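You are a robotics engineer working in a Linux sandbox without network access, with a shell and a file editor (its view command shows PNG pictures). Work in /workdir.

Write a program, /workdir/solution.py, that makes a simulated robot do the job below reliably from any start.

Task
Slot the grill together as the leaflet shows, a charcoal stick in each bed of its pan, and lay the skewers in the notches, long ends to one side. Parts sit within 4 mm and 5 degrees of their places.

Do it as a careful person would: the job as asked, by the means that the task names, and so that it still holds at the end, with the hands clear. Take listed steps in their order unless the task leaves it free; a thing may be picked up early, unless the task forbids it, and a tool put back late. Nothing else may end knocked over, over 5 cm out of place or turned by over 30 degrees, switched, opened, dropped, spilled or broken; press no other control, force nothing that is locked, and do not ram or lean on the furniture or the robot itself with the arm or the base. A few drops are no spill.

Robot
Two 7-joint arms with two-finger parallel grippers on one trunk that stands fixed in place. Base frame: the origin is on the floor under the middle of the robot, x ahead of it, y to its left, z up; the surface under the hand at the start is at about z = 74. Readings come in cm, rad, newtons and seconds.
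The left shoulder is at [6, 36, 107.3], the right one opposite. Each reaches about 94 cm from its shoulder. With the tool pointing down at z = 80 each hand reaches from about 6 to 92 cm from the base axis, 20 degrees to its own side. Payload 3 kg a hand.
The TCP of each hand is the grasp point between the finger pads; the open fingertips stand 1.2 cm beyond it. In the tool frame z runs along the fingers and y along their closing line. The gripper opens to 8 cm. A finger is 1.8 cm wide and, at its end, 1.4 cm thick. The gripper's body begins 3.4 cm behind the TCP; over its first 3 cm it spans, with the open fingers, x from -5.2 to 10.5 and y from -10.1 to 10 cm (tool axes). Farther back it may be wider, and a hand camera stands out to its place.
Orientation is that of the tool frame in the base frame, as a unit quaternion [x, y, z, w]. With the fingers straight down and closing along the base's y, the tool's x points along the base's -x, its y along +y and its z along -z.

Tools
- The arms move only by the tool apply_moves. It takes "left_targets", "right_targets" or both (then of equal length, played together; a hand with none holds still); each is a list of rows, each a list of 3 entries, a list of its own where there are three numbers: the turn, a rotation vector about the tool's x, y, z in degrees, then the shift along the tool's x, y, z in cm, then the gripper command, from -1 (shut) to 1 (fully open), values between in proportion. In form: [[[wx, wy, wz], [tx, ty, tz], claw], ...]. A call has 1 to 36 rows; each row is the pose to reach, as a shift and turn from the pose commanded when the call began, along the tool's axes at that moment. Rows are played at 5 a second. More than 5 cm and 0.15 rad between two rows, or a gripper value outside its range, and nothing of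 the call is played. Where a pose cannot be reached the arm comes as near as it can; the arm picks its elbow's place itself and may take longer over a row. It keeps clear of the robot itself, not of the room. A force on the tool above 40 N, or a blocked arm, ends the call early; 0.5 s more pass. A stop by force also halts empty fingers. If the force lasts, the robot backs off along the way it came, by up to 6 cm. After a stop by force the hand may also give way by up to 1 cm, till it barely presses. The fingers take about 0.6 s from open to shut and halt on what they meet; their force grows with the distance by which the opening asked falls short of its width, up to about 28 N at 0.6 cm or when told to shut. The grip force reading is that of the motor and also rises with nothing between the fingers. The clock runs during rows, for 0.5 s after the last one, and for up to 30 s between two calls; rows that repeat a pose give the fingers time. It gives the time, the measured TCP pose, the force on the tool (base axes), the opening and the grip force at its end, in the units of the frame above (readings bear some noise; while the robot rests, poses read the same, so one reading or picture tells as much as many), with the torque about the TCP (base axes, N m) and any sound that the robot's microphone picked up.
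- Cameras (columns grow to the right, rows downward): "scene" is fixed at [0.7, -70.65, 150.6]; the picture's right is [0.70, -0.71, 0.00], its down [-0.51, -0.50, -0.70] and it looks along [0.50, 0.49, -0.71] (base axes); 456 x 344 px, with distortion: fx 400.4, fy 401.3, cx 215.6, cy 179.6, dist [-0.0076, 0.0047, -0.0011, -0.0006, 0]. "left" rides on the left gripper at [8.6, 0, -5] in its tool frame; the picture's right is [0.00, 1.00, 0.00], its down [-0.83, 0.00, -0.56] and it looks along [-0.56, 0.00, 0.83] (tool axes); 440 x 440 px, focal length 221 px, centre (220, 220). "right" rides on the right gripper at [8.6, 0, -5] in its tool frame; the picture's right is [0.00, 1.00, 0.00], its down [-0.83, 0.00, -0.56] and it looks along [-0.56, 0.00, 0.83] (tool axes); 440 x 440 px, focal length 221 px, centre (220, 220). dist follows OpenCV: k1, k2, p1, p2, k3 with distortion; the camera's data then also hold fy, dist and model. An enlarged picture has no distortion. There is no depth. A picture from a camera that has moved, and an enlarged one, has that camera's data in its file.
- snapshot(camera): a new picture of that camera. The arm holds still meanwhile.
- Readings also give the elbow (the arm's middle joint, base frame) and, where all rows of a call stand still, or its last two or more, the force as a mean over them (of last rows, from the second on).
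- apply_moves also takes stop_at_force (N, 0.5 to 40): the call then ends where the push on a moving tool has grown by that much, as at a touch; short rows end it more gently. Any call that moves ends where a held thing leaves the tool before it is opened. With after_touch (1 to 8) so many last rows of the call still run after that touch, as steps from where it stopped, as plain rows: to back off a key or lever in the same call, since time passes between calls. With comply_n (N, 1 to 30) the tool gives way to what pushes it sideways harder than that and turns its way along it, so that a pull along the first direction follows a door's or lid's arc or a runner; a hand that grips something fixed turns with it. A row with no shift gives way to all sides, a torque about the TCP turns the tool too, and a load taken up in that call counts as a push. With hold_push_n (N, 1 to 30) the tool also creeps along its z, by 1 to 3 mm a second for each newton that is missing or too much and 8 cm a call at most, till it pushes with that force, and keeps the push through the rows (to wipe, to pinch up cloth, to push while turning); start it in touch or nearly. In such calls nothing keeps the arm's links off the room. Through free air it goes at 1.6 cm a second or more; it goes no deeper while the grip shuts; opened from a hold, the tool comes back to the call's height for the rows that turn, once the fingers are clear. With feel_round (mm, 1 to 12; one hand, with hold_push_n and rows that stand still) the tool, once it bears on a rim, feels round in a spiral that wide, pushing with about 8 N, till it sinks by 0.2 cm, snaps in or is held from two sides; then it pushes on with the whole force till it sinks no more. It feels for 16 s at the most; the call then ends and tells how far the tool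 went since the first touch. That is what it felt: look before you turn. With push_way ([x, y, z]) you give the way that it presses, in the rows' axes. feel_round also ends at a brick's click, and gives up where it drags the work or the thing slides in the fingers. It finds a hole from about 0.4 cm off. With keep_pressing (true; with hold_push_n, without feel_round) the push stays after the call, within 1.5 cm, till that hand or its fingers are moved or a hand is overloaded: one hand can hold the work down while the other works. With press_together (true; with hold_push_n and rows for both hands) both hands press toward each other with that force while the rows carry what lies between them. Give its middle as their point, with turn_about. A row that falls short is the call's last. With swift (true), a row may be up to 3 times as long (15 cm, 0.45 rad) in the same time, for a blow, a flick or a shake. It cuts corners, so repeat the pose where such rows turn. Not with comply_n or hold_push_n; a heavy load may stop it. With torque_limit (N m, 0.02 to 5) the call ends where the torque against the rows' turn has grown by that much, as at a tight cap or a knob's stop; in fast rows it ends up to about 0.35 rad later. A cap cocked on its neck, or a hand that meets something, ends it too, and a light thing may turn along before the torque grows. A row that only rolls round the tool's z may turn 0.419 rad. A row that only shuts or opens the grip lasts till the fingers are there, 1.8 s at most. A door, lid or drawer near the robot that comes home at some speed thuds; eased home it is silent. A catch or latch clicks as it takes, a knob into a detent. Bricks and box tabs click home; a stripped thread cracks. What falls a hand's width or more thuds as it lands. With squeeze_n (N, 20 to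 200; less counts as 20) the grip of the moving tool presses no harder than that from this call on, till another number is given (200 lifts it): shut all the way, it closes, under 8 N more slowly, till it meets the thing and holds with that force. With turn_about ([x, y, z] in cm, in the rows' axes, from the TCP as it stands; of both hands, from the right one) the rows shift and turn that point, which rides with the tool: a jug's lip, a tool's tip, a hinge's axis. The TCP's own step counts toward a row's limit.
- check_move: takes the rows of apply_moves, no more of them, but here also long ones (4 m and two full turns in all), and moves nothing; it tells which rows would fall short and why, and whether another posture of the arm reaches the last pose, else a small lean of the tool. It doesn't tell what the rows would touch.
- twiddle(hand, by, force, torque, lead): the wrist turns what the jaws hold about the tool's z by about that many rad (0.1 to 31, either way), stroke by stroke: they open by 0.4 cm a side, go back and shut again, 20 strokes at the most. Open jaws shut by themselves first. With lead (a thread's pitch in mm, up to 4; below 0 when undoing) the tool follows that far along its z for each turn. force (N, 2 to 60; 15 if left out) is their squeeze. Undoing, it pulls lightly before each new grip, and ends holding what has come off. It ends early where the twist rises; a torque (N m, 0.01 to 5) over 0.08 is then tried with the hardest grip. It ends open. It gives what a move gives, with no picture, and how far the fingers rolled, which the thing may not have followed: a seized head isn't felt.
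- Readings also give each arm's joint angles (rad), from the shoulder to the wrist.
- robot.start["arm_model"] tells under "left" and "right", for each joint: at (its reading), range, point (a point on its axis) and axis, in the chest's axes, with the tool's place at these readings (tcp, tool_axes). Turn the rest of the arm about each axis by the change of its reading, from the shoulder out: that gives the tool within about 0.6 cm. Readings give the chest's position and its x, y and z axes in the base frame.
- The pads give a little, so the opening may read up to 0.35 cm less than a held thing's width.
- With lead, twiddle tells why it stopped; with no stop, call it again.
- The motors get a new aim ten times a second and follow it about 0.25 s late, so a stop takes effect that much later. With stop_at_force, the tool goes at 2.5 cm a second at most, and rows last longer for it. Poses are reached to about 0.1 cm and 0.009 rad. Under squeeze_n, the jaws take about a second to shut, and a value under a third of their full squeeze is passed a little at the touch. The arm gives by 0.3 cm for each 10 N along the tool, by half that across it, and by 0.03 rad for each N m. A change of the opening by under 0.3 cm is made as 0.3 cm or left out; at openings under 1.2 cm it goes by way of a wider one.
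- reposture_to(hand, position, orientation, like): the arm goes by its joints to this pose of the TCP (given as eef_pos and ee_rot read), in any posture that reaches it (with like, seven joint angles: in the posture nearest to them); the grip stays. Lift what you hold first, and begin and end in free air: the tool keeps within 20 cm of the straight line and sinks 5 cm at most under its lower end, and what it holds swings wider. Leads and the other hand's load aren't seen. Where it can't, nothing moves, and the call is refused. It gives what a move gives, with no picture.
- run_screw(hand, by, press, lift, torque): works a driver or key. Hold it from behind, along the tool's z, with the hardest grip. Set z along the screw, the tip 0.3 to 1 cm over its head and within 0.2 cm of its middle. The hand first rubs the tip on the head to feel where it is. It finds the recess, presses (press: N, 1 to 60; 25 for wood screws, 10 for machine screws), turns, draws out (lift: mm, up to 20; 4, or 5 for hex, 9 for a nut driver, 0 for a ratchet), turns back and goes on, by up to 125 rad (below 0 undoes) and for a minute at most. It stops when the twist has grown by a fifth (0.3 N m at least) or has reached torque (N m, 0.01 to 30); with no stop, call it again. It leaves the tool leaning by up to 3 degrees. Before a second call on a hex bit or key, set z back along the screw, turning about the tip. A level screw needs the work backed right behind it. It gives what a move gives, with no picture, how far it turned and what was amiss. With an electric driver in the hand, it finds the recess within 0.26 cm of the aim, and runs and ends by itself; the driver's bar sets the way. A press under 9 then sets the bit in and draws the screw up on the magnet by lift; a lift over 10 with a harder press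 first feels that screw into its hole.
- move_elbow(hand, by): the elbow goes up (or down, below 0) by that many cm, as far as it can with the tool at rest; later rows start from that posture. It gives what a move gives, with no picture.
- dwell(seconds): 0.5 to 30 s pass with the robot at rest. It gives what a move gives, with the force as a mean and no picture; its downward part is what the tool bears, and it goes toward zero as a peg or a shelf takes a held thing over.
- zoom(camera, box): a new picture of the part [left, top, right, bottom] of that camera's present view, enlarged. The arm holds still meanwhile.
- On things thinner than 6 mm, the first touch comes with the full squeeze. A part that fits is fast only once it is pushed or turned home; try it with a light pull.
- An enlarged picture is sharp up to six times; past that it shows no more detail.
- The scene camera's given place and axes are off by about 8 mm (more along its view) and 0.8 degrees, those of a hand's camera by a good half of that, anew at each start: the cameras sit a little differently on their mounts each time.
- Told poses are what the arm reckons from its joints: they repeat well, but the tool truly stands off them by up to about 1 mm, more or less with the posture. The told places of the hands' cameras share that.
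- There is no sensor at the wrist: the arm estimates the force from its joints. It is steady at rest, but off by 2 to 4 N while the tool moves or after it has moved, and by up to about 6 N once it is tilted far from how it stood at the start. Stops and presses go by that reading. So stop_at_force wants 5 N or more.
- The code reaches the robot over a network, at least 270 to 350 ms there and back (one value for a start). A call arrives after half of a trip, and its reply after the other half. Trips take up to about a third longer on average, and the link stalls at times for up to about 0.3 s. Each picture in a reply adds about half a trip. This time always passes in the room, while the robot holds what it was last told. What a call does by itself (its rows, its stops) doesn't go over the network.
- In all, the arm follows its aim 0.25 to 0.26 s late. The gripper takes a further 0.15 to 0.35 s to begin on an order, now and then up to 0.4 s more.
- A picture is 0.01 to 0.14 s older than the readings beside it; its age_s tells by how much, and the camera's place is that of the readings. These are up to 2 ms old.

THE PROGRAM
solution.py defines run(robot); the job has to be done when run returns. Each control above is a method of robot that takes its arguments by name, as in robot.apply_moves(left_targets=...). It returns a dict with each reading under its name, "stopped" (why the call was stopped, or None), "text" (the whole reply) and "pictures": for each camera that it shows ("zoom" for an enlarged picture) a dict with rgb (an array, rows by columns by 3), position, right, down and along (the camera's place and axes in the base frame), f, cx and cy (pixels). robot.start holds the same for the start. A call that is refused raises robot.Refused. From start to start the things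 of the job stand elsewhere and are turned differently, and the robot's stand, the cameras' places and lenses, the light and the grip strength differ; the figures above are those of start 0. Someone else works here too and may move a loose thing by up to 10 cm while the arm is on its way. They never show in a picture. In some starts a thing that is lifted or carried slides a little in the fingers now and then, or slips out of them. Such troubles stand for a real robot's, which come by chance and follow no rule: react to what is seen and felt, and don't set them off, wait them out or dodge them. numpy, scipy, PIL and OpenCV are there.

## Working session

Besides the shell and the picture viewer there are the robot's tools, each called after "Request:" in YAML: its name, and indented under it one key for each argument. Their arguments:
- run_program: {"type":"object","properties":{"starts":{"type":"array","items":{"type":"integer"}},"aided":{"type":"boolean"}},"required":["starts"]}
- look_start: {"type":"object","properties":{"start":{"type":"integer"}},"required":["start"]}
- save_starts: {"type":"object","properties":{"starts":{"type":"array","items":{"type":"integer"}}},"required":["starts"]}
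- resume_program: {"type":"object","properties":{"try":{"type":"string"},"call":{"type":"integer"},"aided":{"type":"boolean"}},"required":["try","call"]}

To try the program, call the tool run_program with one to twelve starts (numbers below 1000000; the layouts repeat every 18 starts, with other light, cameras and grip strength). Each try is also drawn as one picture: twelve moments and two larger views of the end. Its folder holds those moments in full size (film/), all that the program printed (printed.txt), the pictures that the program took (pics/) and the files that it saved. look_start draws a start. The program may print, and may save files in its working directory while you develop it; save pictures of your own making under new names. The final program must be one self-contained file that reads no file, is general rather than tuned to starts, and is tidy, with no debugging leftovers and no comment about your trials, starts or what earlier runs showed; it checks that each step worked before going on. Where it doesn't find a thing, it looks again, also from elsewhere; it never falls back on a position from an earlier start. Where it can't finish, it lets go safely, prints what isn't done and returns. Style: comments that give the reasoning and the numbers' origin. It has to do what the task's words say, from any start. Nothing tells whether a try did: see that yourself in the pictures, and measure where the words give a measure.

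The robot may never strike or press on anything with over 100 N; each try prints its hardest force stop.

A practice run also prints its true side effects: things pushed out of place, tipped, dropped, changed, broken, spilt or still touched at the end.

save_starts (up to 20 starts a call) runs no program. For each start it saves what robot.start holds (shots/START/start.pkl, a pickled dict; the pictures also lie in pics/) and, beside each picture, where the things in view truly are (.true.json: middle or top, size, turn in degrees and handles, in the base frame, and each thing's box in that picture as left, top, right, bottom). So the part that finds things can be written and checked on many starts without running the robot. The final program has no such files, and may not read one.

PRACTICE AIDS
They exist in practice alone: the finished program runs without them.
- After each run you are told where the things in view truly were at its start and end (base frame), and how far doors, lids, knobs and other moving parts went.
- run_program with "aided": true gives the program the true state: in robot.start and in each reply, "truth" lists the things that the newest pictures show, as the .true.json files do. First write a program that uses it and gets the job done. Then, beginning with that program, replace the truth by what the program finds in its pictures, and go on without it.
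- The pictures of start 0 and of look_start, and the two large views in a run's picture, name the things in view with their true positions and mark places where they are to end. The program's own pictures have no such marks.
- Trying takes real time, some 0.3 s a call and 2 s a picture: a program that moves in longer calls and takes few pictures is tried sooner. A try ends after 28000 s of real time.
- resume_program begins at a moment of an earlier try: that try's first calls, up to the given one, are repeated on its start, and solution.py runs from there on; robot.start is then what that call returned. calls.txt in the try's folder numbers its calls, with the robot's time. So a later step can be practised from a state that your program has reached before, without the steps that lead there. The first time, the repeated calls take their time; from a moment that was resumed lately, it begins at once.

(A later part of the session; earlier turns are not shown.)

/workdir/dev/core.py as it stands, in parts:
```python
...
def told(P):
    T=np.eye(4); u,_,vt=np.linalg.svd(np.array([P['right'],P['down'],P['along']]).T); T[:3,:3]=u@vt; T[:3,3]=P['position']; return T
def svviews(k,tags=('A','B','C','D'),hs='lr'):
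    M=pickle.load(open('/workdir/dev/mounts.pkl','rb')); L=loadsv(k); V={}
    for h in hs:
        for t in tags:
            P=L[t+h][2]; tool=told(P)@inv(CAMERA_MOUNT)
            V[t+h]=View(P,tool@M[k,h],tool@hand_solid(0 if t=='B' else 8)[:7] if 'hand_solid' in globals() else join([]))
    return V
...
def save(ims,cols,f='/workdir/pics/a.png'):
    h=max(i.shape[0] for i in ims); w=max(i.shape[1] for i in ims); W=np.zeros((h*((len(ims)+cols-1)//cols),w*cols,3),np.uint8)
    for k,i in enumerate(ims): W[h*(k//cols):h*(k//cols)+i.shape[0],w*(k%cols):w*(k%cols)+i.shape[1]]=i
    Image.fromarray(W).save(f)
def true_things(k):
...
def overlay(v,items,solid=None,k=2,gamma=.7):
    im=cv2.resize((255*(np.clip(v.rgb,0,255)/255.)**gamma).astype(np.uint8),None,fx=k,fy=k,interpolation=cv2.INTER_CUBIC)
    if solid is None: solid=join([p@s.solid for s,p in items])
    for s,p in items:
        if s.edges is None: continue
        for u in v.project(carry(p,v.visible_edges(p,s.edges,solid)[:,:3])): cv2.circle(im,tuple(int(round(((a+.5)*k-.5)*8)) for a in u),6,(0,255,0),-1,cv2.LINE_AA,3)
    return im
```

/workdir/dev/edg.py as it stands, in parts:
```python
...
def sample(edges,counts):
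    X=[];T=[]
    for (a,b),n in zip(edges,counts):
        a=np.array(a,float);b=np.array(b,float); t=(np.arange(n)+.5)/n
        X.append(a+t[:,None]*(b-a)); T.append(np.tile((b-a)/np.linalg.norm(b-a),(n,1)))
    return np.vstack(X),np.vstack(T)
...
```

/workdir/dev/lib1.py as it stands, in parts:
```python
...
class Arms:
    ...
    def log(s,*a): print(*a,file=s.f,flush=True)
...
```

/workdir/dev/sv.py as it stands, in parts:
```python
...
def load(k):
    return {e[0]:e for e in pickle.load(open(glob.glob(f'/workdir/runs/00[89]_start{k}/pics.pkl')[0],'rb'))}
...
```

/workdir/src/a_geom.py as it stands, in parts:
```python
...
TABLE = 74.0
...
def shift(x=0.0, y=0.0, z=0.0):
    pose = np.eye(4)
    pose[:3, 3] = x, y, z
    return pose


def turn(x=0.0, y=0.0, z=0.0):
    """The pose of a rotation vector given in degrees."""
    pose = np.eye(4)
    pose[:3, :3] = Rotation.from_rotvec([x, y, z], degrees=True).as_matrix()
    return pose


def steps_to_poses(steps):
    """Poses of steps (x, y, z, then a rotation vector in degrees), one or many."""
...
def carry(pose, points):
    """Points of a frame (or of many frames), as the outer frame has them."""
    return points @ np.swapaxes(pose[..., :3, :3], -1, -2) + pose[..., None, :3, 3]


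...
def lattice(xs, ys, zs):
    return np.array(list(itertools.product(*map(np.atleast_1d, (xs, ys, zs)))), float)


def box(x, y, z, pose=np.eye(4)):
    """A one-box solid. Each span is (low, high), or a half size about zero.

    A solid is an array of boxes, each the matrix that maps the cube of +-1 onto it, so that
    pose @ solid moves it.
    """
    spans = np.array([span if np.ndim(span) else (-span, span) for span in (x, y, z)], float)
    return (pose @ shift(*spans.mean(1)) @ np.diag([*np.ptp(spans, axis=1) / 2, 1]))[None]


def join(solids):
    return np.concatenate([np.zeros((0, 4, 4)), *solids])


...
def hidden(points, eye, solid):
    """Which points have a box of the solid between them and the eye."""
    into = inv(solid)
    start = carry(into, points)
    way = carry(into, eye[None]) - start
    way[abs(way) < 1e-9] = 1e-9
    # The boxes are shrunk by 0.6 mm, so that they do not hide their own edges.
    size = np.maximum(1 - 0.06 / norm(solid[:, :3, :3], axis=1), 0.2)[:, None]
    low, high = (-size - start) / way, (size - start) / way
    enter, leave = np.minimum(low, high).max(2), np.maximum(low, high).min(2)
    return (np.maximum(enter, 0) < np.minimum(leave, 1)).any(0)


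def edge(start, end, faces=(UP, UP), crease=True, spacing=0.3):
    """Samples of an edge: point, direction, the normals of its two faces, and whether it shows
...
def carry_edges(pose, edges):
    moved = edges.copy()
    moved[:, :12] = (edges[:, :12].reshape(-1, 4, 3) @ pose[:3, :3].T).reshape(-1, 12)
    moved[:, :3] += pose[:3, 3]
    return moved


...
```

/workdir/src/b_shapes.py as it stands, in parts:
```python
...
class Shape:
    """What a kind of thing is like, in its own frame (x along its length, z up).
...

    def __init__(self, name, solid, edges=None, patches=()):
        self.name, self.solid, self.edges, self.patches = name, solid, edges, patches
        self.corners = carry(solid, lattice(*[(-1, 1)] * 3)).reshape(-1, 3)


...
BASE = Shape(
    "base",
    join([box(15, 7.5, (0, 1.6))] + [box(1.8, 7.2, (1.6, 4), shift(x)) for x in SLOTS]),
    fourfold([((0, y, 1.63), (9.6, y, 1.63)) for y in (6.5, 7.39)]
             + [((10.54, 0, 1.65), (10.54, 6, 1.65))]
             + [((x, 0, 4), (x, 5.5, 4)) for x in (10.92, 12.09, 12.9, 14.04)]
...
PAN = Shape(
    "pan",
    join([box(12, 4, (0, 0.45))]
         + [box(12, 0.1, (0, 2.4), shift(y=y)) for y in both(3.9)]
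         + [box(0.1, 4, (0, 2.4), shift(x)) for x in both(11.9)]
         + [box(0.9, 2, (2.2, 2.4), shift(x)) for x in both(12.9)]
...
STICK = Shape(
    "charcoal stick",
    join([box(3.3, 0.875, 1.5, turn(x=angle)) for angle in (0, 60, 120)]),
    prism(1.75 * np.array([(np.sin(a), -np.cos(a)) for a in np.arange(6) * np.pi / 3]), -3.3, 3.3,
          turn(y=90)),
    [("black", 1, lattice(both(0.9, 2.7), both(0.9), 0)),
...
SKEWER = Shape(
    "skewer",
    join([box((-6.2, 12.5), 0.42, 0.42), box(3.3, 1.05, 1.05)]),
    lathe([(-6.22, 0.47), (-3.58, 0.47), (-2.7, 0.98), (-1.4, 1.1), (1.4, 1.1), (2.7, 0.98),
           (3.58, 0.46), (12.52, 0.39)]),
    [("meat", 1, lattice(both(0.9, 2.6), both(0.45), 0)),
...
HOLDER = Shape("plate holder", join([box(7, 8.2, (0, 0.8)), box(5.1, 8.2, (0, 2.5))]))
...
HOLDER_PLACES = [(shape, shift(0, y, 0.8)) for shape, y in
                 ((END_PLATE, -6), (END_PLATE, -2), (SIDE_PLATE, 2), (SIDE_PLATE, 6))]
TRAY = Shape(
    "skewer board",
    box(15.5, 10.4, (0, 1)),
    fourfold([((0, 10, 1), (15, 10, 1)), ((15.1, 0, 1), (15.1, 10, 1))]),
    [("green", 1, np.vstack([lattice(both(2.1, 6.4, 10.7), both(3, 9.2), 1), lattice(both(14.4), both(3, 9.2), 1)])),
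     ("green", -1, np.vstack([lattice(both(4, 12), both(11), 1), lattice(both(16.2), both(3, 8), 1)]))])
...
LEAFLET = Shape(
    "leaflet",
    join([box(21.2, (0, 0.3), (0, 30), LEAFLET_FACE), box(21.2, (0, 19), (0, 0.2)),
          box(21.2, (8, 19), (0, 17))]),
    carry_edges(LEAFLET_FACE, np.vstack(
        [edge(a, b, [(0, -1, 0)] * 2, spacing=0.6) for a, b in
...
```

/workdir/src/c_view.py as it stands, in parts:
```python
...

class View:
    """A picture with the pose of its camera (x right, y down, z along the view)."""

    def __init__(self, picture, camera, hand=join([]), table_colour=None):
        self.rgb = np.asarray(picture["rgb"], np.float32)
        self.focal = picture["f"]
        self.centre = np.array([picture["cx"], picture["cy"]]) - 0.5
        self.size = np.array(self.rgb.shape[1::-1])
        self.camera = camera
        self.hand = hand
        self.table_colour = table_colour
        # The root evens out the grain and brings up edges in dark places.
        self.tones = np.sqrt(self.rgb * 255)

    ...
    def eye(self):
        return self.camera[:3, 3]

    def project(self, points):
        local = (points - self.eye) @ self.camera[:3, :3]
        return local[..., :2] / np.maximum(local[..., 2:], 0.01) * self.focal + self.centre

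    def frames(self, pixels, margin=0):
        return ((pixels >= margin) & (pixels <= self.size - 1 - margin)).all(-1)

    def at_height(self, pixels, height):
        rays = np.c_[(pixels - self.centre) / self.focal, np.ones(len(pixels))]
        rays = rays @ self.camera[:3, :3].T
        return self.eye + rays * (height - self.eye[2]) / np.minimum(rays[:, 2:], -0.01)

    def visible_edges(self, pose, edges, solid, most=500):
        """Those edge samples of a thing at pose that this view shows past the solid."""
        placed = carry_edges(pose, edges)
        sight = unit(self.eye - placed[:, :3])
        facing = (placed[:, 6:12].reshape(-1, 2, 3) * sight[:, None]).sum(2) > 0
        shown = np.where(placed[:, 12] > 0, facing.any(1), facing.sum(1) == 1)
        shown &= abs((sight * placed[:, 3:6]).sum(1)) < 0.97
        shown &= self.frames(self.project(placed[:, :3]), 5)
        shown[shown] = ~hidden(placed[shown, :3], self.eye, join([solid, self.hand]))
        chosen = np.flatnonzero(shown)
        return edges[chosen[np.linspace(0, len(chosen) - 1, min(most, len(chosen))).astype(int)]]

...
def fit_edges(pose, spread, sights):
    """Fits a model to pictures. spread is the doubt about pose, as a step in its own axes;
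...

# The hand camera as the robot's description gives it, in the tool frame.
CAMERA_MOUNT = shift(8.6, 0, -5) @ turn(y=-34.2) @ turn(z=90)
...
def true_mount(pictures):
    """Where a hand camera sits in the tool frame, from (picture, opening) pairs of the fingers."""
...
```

View /workdir/pics/a.png

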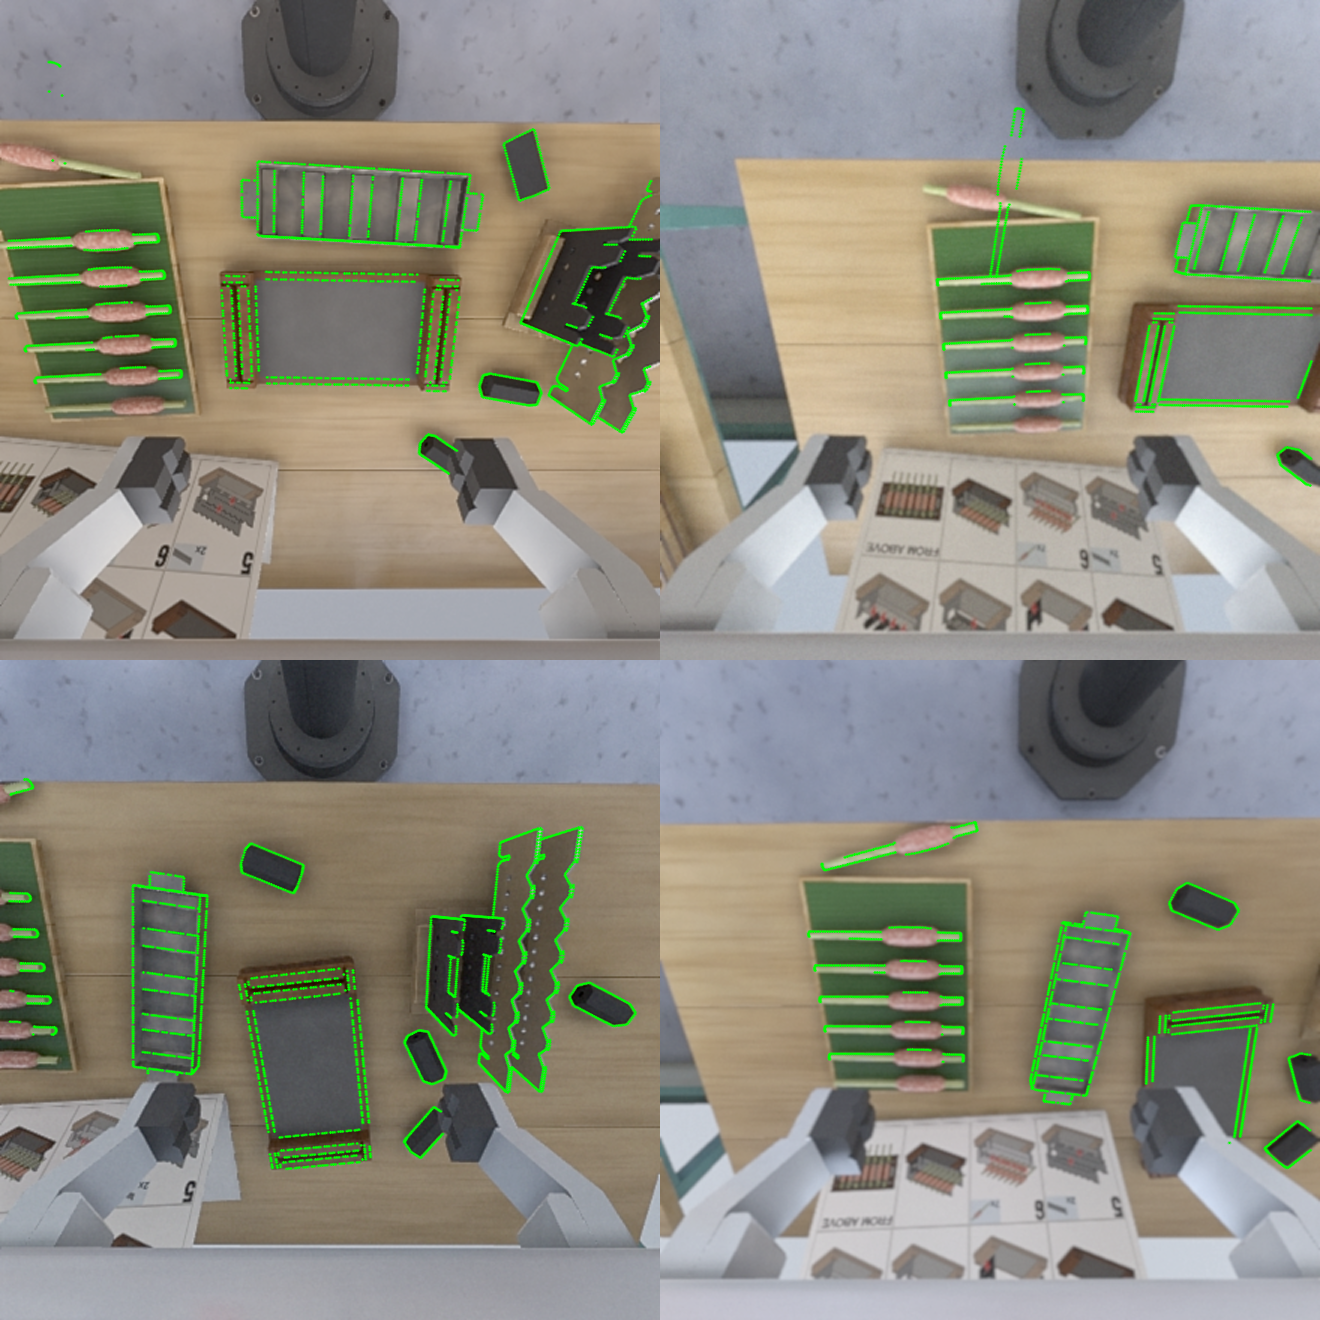

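View /workdir/pics/a.png

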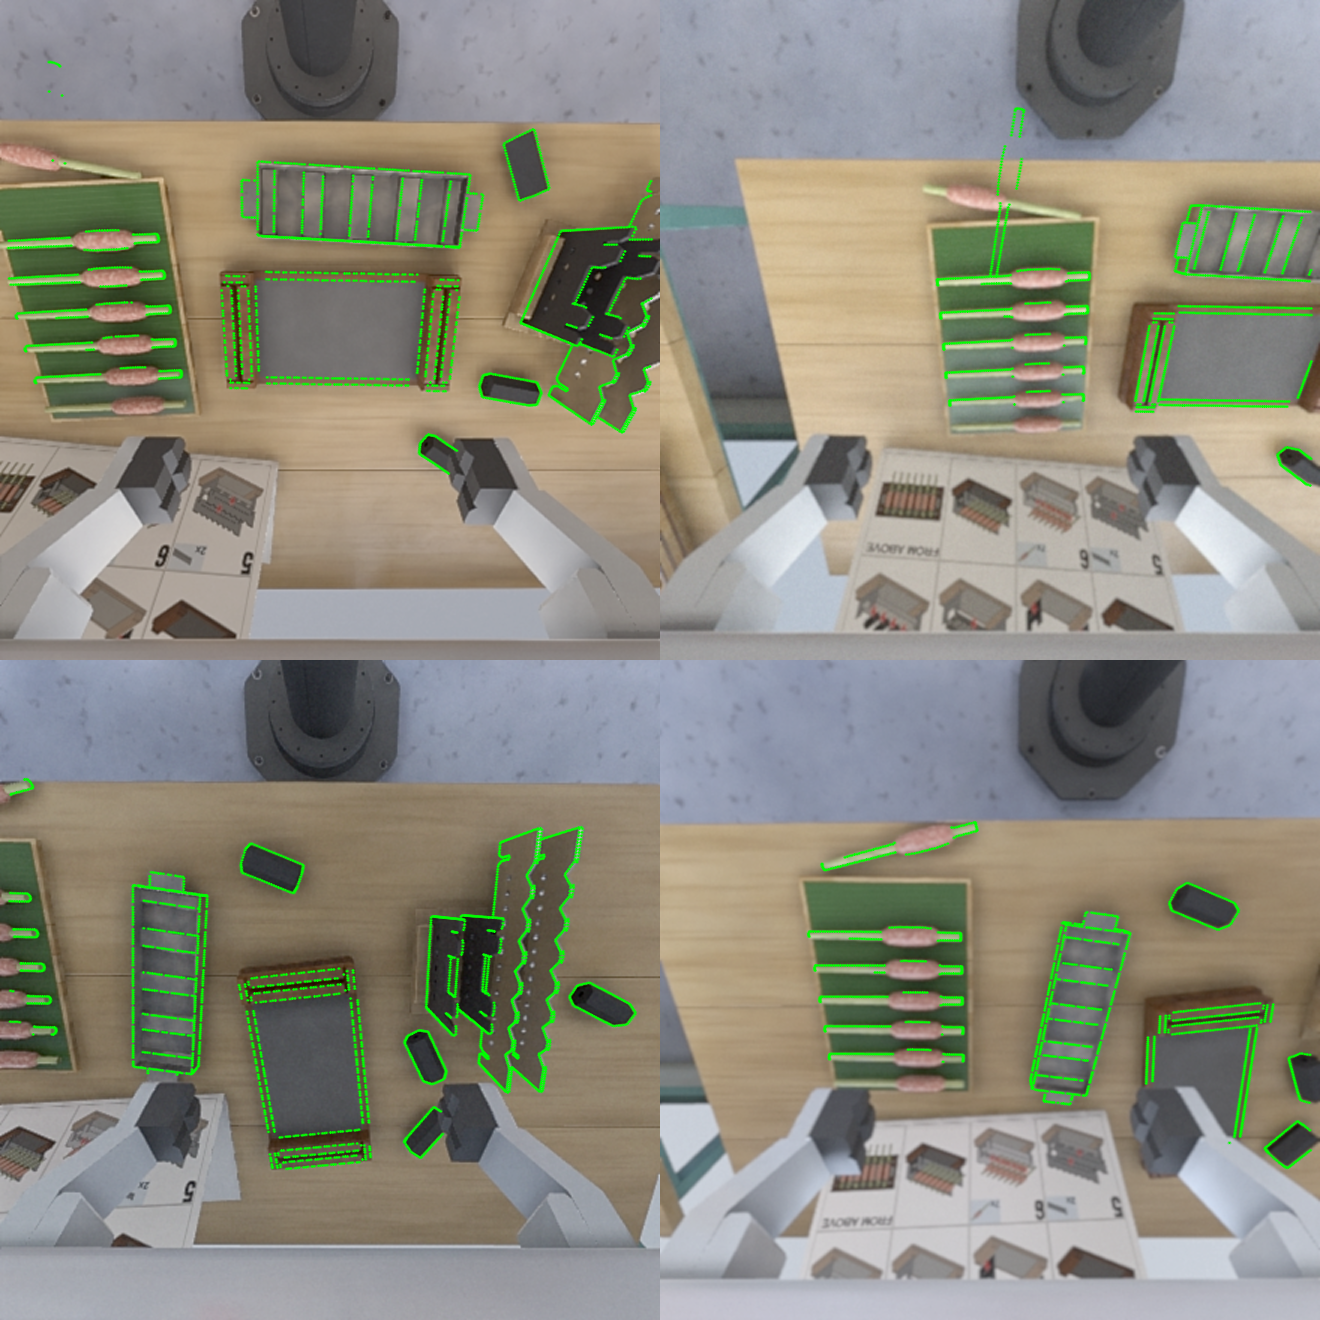

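```bash
cd /workdir; python - <<'E'
s=open('src/c_view.py').read()
s=s.replace('''class View:
''','''# Colours as ranges of lightness, red over green, and green over blue. All three are logarithms
# relative to the table's wood in the same camera, which cancels exposure and colour cast.
COLOURS = {
    "wood": ((-0.6, 0.4), (-0.08, 0.07), (-0.14, 0.13)),
    "black": ((-9, -0.66), (-0.3, 0.04), (-0.5, -0.08)),
    "grey": ((-0.7, 0.8), (-0.24, -0.05), (-0.4, -0.16)),
    "white": ((-0.2, 0.8), (-0.24, -0.05), (-0.45, -0.16)),
    "brown": ((-9, -0.1), (0.06, 9), (-0.3, 9)),
    "meat": ((-0.6, 9), (0.03, 9), (-0.4, -0.08)),
    "stalk": ((-0.45, 9), (-0.32, -0.1), (-0.13, 9)),
    "green": ((-9, 0.1), (-9, -0.19), (-0.28, 9)),
}
COLOUR_SOFTNESS = 0.2, 0.04, 0.06


def tints(logs):
    return np.stack([logs.mean(-1), logs[..., 0] - logs[..., 1], logs[..., 1] - logs[..., 2]], -1)


def wood_colour(views):
    """The commonest warm colour of the table in front of the robot, as logarithms."""
    spots = lattice(np.arange(45, 85), np.arange(-45, 50), TABLE)
    logs = np.log(np.vstack([view.sample(view.rgb, spots)[0][view.frames(view.project(spots))]
                             for view in views]) + 4)
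    warmth = logs[:, 0] - logs[:, 2]
    colour = np.median(logs[warmth > np.median(warmth)], 0)
    for _ in range(8):
        weights = np.exp(-0.5 * np.square(tints(logs - colour) / COLOUR_SOFTNESS).sum(1))
        colour = weights @ logs / weights.sum()
    return colour


class View:
''')
s=s.replace("hand=join([]), table_colour=None):","hand=join([]), wood=None):").replace("self.table_colour = table_colour","self.wood = wood\n        self.maps = {}")
s=s.replace("np.maximum(local[..., 2:], 0.01)","np.maximum(local[..., 2:], 0.5)")
s=s.replace('''    def visible_edges(''','''    def sample(self, image, points):
        """The image's values where the points appear, and which of them are in the picture."""
        pixels = self.project(points)
        columns, rows = np.moveaxis(np.clip(pixels + 0.5, 0, self.size - 1).astype(int), -1, 0)
        return image[rows, columns], self.frames(pixels)

    def colour_map(self, colour):
        """How well each pixel has that colour, from 0 to 1."""
        if colour not in self.maps:
            tint = tints(np.log(cv2.GaussianBlur(self.rgb, (0, 0), 0.6) + 4) - self.wood)
            low, high = np.transpose(COLOURS[colour])
            inside = np.minimum(tint - low, high - tint) / COLOUR_SOFTNESS + 0.5
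            self.maps[colour] = np.clip(inside, 0, 1).prod(2).astype(np.float32)
        return self.maps[colour]

    def uncovered(self, solid):
        """The pixels that show neither the solid nor the camera's own hand."""
        mask = np.ones(self.rgb.shape[:2], np.uint8)
        for corners in carry(join([solid, self.hand]), CUBE):
            outline = cv2.convexHull(np.rint(self.project(corners)).astype(np.int32))
            cv2.fillConvexPoly(mask, outline, 0)
        return cv2.erode(mask, None)

    def visible_edges(''')
s=s.replace('''# The hand camera as the robot''','''def colour_share(colour, points, views, masks, doubt=1e-6):
    """How well points have a colour, as the mean of the views that show them, and how many do.
    With doubt, a point counts for less the fewer views show it."""
    total = count = 0
    for view, mask in zip(views, masks):
        value, framed = view.sample(np.where(mask, view.colour_map(colour), -1), points)
        shown = framed & (value >= 0)
        total, count = total + value * shown, count + shown
    return total / (count + doubt), count


def likeness(shape, poses, views, masks):
    """How well the pictures have the shape's colours at each of these poses; 1 at the most."""
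    score = sum(weight * colour_share(colour, carry(poses, points), views, masks, 0.2)[0].mean(-1)
                for colour, weight, points in shape.patches)
    return score / sum(max(weight, 0) for _, weight, _ in shape.patches)


def likeliest_pose(shape, rests, views, masks, allowed, rng):
    """Searches for a shape that lies as one of the rests, shifted and turned on the table.

    Guesses put a point of its first patch on a pixel of that colour; the best ones are bred.
    """
    colour, _, points = shape.patches[0]
    guesses = []
    for rest, (view, mask) in itertools.product(rests, zip(views, masks)):
        pixels = np.argwhere(view.colour_map(colour) * mask > 0.5)[:, ::-1]
        if len(pixels):
            count = 60000 // (len(rests) * len(views))
            poses = steps_to_poses(rng.uniform(0, 360, (count, 1)) * np.eye(6)[5]) @ rest
            anchors = carry(poses, rng.choice(points, (count, 1)))[:, 0]
            spots = view.at_height(rng.choice(pixels, count), anchors[:, 2:])
            poses[:, :3, 3] += spots - anchors
            agreed = colour_share(colour, spots, views, masks)[0] > 0.4
            guesses.append(poses[agreed & allowed(poses[:, :3, 3])])
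    poses = rng.permutation(join(guesses))[:12000]
    if not len(poses):
        return None
    degrees_per_cm = 57 / norm(shape.corners, axis=1).max()
    for scatter in (1.2, 0.8, 0.5, 0.3, 0.15, 0):
        best = poses[np.argsort(-likeness(shape, poses, views, masks))[:150]]
        steps = rng.normal(size=(1500, 6)) * scatter * np.array([1, 1, 0, 0, 0, degrees_per_cm])
        poses = np.repeat(best, 10, 0)
        poses[:, :3, :3] = steps_to_poses(steps)[:, :3, :3] @ poses[:, :3, :3]
        poses[:, :3, 3] += steps[:, :3]
        poses = join([best, poses[allowed(poses[:, :3, 3])]])
    return best[0]


# The hand camera as the robot''')
open('src/c_view.py','w').write(s)
s=open('src/a_geom.py').read()
s=s.replace('''def box(x, y, z''','''CUBE = lattice((-1, 1), (-1, 1), (-1, 1))


def box(x, y, z''')
s=s.replace('''    into = inv(solid)
''','''    if not len(points):
        return np.zeros(0, bool)
    # Only boxes near the cone from the eye round the points can hide any.
    middle, offsets = points.mean(0), solid[:, :3, 3] - eye
    ahead = np.clip(offsets @ (middle - eye) / np.sum((middle - eye) ** 2), 0, 1)[:, None]
    beside = norm(offsets - ahead * (middle - eye), axis=1) - norm(solid[:, :3, :3], axis=(1, 2))
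    solid = solid[beside < ahead[:, 0] * norm(points - middle, axis=1).max() + 2]
    into = inv(solid)
''')
open('src/a_geom.py','w').write(s)
s=open('src/b_shapes.py').read().replace("lattice(*[(-1, 1)] * 3)","CUBE"); open('src/b_shapes.py','w').write(s)
E
cat > src/d_world.py <<'E'


# ---------------------------------------------------------------- what stands where

class Thing:
    """A shape at a pose. It rides with its parent (the base, the holder or a hand), if any."""

    def __init__(self, shape, pose, parent=None):
        self.shape, self.parent = shape, parent
        self.pose = pose
        self.done = False

    @property
    def pose(self):
        return self.parent.pose @ self.local if self.parent else self.local

    @pose.setter
    def pose(self, pose):
        self.local = inv(self.parent.pose) @ pose if self.parent else pose

    @property
    def solid(self):
        return self.pose @ self.shape.solid

    def attach(self, parent):
        pose = self.pose
        self.parent = parent
        self.pose = pose


def assembled(shape, parts):
    """One shape of a thing and of the (shape, pose) parts that ride with it."""
    members = [(shape, np.eye(4))] + parts
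    return Shape(shape.name, join([pose @ member.solid for member, pose in members]),
                 np.vstack([carry_edges(pose, member.edges) for member, pose in members]),
                 [(colour, weight, carry(pose, points)) for member, pose in members
                  for colour, weight, points in member.patches])


def levelled(pose):
    """The pose rolled about its x until its y is level."""
    return pose @ turn(x=-np.degrees(np.arctan2(pose[2, 1], pose[2, 2])))


def resting(*heights):
    return [shift(z=TABLE + height) for height in heights]


# What the job has: shape, count, and how high its frame is on the table (or on the skewer board).
# Large things come first, since what is found is left out of the later searches.
INVENTORY = [(BASE, 1, resting(0)), (LEAFLET, 1, resting(0)), (HOLDER, 1, resting(0)),
             (PAN, 1, resting(0)), (SKEWER, 7, resting(1.1, 2.1)), (TRAY, 1, resting(0)),
             (STICK, 4, resting(1.5))]
TABLE_SOLID = box((0, 130), 100, (TABLE - 5, TABLE))


class World:
    """The things found so far, and the finding and measuring of them in pictures."""

    def __init__(self):
        self.things = []
        self.rng = np.random.default_rng(0)

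    def all(self, shape):
        return [thing for thing in self.things if thing.shape is shape]

    def riders(self, thing):
        return [other for other in self.things if other.parent is thing]

    def solid(self, *without):
        """Everything but these things, their riders, and what is in a hand."""
        return join([thing.solid for thing in self.things
                     if thing not in without and thing.parent not in without
                     and not isinstance(thing.parent, Arm)])

    def whole(self, thing):
        return assembled(thing.shape, [(rider.shape, rider.local) for rider in self.riders(thing)])

    def fit(self, shape, pose, spread, views, others):
        """The pose that fits the pictures' edges, and the share of the edges that they show."""
        def sights(guess):
            solid = join([others, guess @ shape.solid])
            return [(view, view.visible_edges(guess, shape.edges, solid, 900 // len(views)))
                    for view in views]

        pose, support = fit_edges(pose, np.array(spread, float), sights)
        return levelled(pose) if shape.name == SKEWER.name else pose, support

    def search(self, shape, rests, views, without=(), near=None):
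        """The pose of a shape among the things not yet known, or None. near is (place, radius)."""
        others = self.solid(*without)
        masks = [view.uncovered(self.solid(*without, *self.all(TRAY))) for view in views]
        middle, radius = near or ((62, 0), 80)
        refuted = []

        def allowed(places):
            apart = [norm(places - place, axis=1) > 3 for place in refuted]
            return np.all([norm(places[:, :2] - middle[:2], axis=1) < radius, *apart], 0)

        for _ in range(3):
            guess = likeliest_pose(shape, rests, views, masks, allowed, self.rng)
            if guess is None:
                break
            size = np.ptp(shape.corners[:, 0])
            spread = [0.4, 0.4, 0.15, 0.1, 0.1, 50 / size]
            if shape is SKEWER:
                # A skewer may lean on the board's edge.
                spread = [0.4, 0.3, 0.4, 0.01, 2.5, 2]
            pose, support = self.fit(shape, guess, spread, views, others)
            like = likeness(shape, pose, views, masks)
            note("search", shape.name, pose, like, support)
            if like > 0.35 and support > 0.45:
                return pose
            refuted.append(guess[:3, 3])
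        return None

    def take_stock(self, views):
        """Looks for whatever is still missing; returns the names of what stays so."""
        missing = []
        for shape, count, rests in INVENTORY:
            parts = HOLDER_PLACES if shape is HOLDER else []
            while len(self.all(shape)) < count:
                pose = self.search(assembled(shape, parts) if parts else shape, rests, views)
                if pose is None:
                    missing.append(shape.name)
                    break
                thing = Thing(shape, pose)
                self.things += [thing] + [Thing(part, pose @ place, thing) for part, place in parts]
        return missing
E
sed -i 's/def __init__(self, name, solid, edges=None, patches=()):/def __init__(self, name, solid, edges=np.zeros((0, 13)), patches=()):/' src/b_shapes.py
cat >> dev/core.py <<'E'
if 'Arm' not in globals():
    class Arm: pass
NOTES=[]
def note(*a): NOTES.append(a)
def svall(k,tags='ABC'):
    V=svviews(k,tags)
    for h in 'lr':
        w=wood_colour([V[t+h] for t in tags])
        for t in tags: V[t+h].wood=w
    return V
E
cat > /tmp/t.py <<'E'
exec(open('/workdir/dev/core.py').read())
W={}
for k in map(int,sys.argv[1:]):
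    V=svall(k); w=World(); t=time.time(); NOTES.clear(); miss=w.take_stock(list(V.values()))
    err={}
    for s,p in true_things(k):
        c=[(norm(th.pose[:3,3]-p[:3,3]),th) for th in w.all(s)]
        d=min(c,key=lambda x:x[0])[0] if c else 99
        if d>.35: err[s.name]=round(float(d),2)
    low={}
    for _,n,p,l,s in NOTES:
        if l>.35 and s>.45: low[n[:4]]=np.minimum(low.get(n[:4],1),[l,s])
    print(k,'%.0fs'%(time.time()-t),miss,err,' '.join('%s %.2f/%.2f'%(n,*v) for n,v in low.items()),'REJ',[(n[:5],p[:2,3].round(),round(float(l),2),round(float(s),2)) for _,n,p,l,s in NOTES if not(l>.35 and s>.45)],flush=True)
    pickle.dump([(th.shape.name,th.pose) for th in w.things],open(f'/workdir/dev/w{k}.pkl','wb'))
E
python /tmp/t.py 0 1 2 3 4 5 6 7 8 > /tmp/o1 2>&1 & python /tmp/t.py 9 10 11 12 13 14 15 16 17 > /tmp/o2 2>&1; wait; cat /tmp/o1 /tmp/o2 | cut -c1-330
```

```text
0 9s [] {'pan': 0.37, 'skewer': 0.67} base 0.95/0.93 leaf 0.88/0.74 plat 0.92/0.88 pan 0.93/0.73 skew 0.78/0.74 char 0.94/0.93 REJ []
1 10s [] {} base 0.95/0.91 leaf 0.89/0.70 plat 0.92/0.82 pan 0.94/0.74 skew 0.83/0.83 char 0.89/0.91 REJ []
2 9s [] {'skewer': 0.42} base 0.96/0.91 leaf 0.89/0.77 plat 0.92/0.83 pan 0.95/0.66 skew 0.84/0.84 char 0.93/0.88 REJ []
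3 8s [] {'skewer': 0.42} base 0.95/0.92 leaf 0.91/0.76 plat 0.87/0.80 pan 0.95/0.68 skew 0.90/0.82 char 0.85/0.88 REJ []
4 8s [] {'skewer': 0.61} base 0.96/0.94 leaf 0.89/0.77 plat 0.88/0.88 pan 0.94/0.71 skew 0.80/0.79 char 0.62/0.97 REJ []
5 9s [] {'skewer': 0.43} base 0.96/0.97 leaf 0.93/0.78 plat 0.86/0.84 pan 0.95/0.78 skew 0.90/0.83 char 0.91/0.99 REJ []
6 10s [] {'skewer': 1.0} base 0.93/0.92 leaf 0.86/0.87 plat 0.90/0.88 pan 0.95/0.71 skew 0.73/0.90 char 0.90/0.98 REJ []
7 11s [] {} base 0.95/0.89 leaf 0.84/0.70 plat 0.79/0.86 pan 0.94/0.58 skew 0.82/0.73 char 0.69/0.86 REJ []
8 10s [] {'skewer': 0.38} base 0.94/0.91 leaf 0.86/0.88 plat 0.91/0.91 pan 0.89/0.68 skew 0.79/0.85 char 0.89/0.99 REJ []
9 11s [] {'pan': 0.4, 'skewer': 0.75} base 0.86/0.92 leaf 0.93/0.86 plat 0.83/0.86 pan 0.96/0.73 skew 0.80/0.80 char 0.91/0.97 REJ []
10 9s [] {'skewer': 0.5} base 0.96/0.96 leaf 0.86/0.70 plat 0.92/0.83 pan 0.94/0.75 skew 0.85/0.75 char 0.93/0.89 REJ []
11 11s [] {'charcoal stick': 9.38, 'skewer': 0.39} base 0.96/0.82 leaf 0.91/0.65 plat 0.89/0.78 pan 0.95/0.55 skew 0.90/0.65 char 0.52/0.48 REJ [('charc', array([27., 15.]), 0.53, 0.44), ('charc', array([ 27., -15.]), 0.42, 0.2)]
12 9s [] {'skewer': 6.35} base 0.96/0.95 leaf 0.91/0.80 plat 0.81/0.84 pan 0.95/0.67 skew 0.83/0.91 char 0.78/1.00 REJ []
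13 11s [] {'skewer': 6.32} base 0.94/0.88 leaf 0.82/0.86 plat 0.89/0.79 pan 0.95/0.72 skew 0.85/0.87 char 0.86/0.72 REJ []
14 8s [] {'skewer': 0.51} base 0.95/0.86 leaf 0.88/0.73 plat 0.92/0.77 pan 0.94/0.69 skew 0.85/0.84 char 0.93/0.72 REJ []
15 8s [] {'skewer': 0.65} base 0.83/0.93 leaf 0.77/0.60 plat 0.89/0.80 pan 0.94/0.73 skew 0.72/0.77 char 0.86/0.90 REJ []
16 9s [] {'skewer': 4.46} base 0.95/0.96 leaf 0.90/0.79 plat 0.87/0.91 pan 0.95/0.73 skew 0.89/0.90 char 0.95/0.99 REJ []
17 9s [] {} base 0.96/0.98 leaf 0.88/0.72 plat 0.92/0.84 pan 0.94/0.70 skew 0.88/0.85 char 0.95/0.89 REJ []
```

```bash
cd /workdir; cat >> dev/core.py <<'E'
def lp(f):
    j=json.load(open(f[:-4]+'.json')); j['rgb']=np.array(Image.open(f).convert('RGB')); return j
E
cat > /tmp/t.py <<'E'
exec(open('/workdir/dev/core.py').read())
d='runs/004_start0/pics/'
m,s=true_mount([(lp(d+f'{n:03d}_right.png'),8) for n in (0,7,12,22,26,42,45)])
def V(f): P=lp(d+f); return View(P,told(P)@inv(CAMERA_MOUNT)@m)
vs=[V(f) for f in ('023_zoom.png','024_zoom.png','027_zoom.png','028_zoom.png','031_right.png','032_zoom.png')]
w=World(); p,su=w.fit(PAN,shift(40.6,-14.1,74)@turn(z=-96),[.2,.2,.1,.01,.01,1],vs,join([])); print(p[:3,3],su)
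save([overlay(vs[i],[(PAN,p)],k=1.5) for i in (1,3,5,2)],2)
E
python /tmp/t.py
```

```text
[ 40.6  -14.05  73.88] 0.5855555555555556
```

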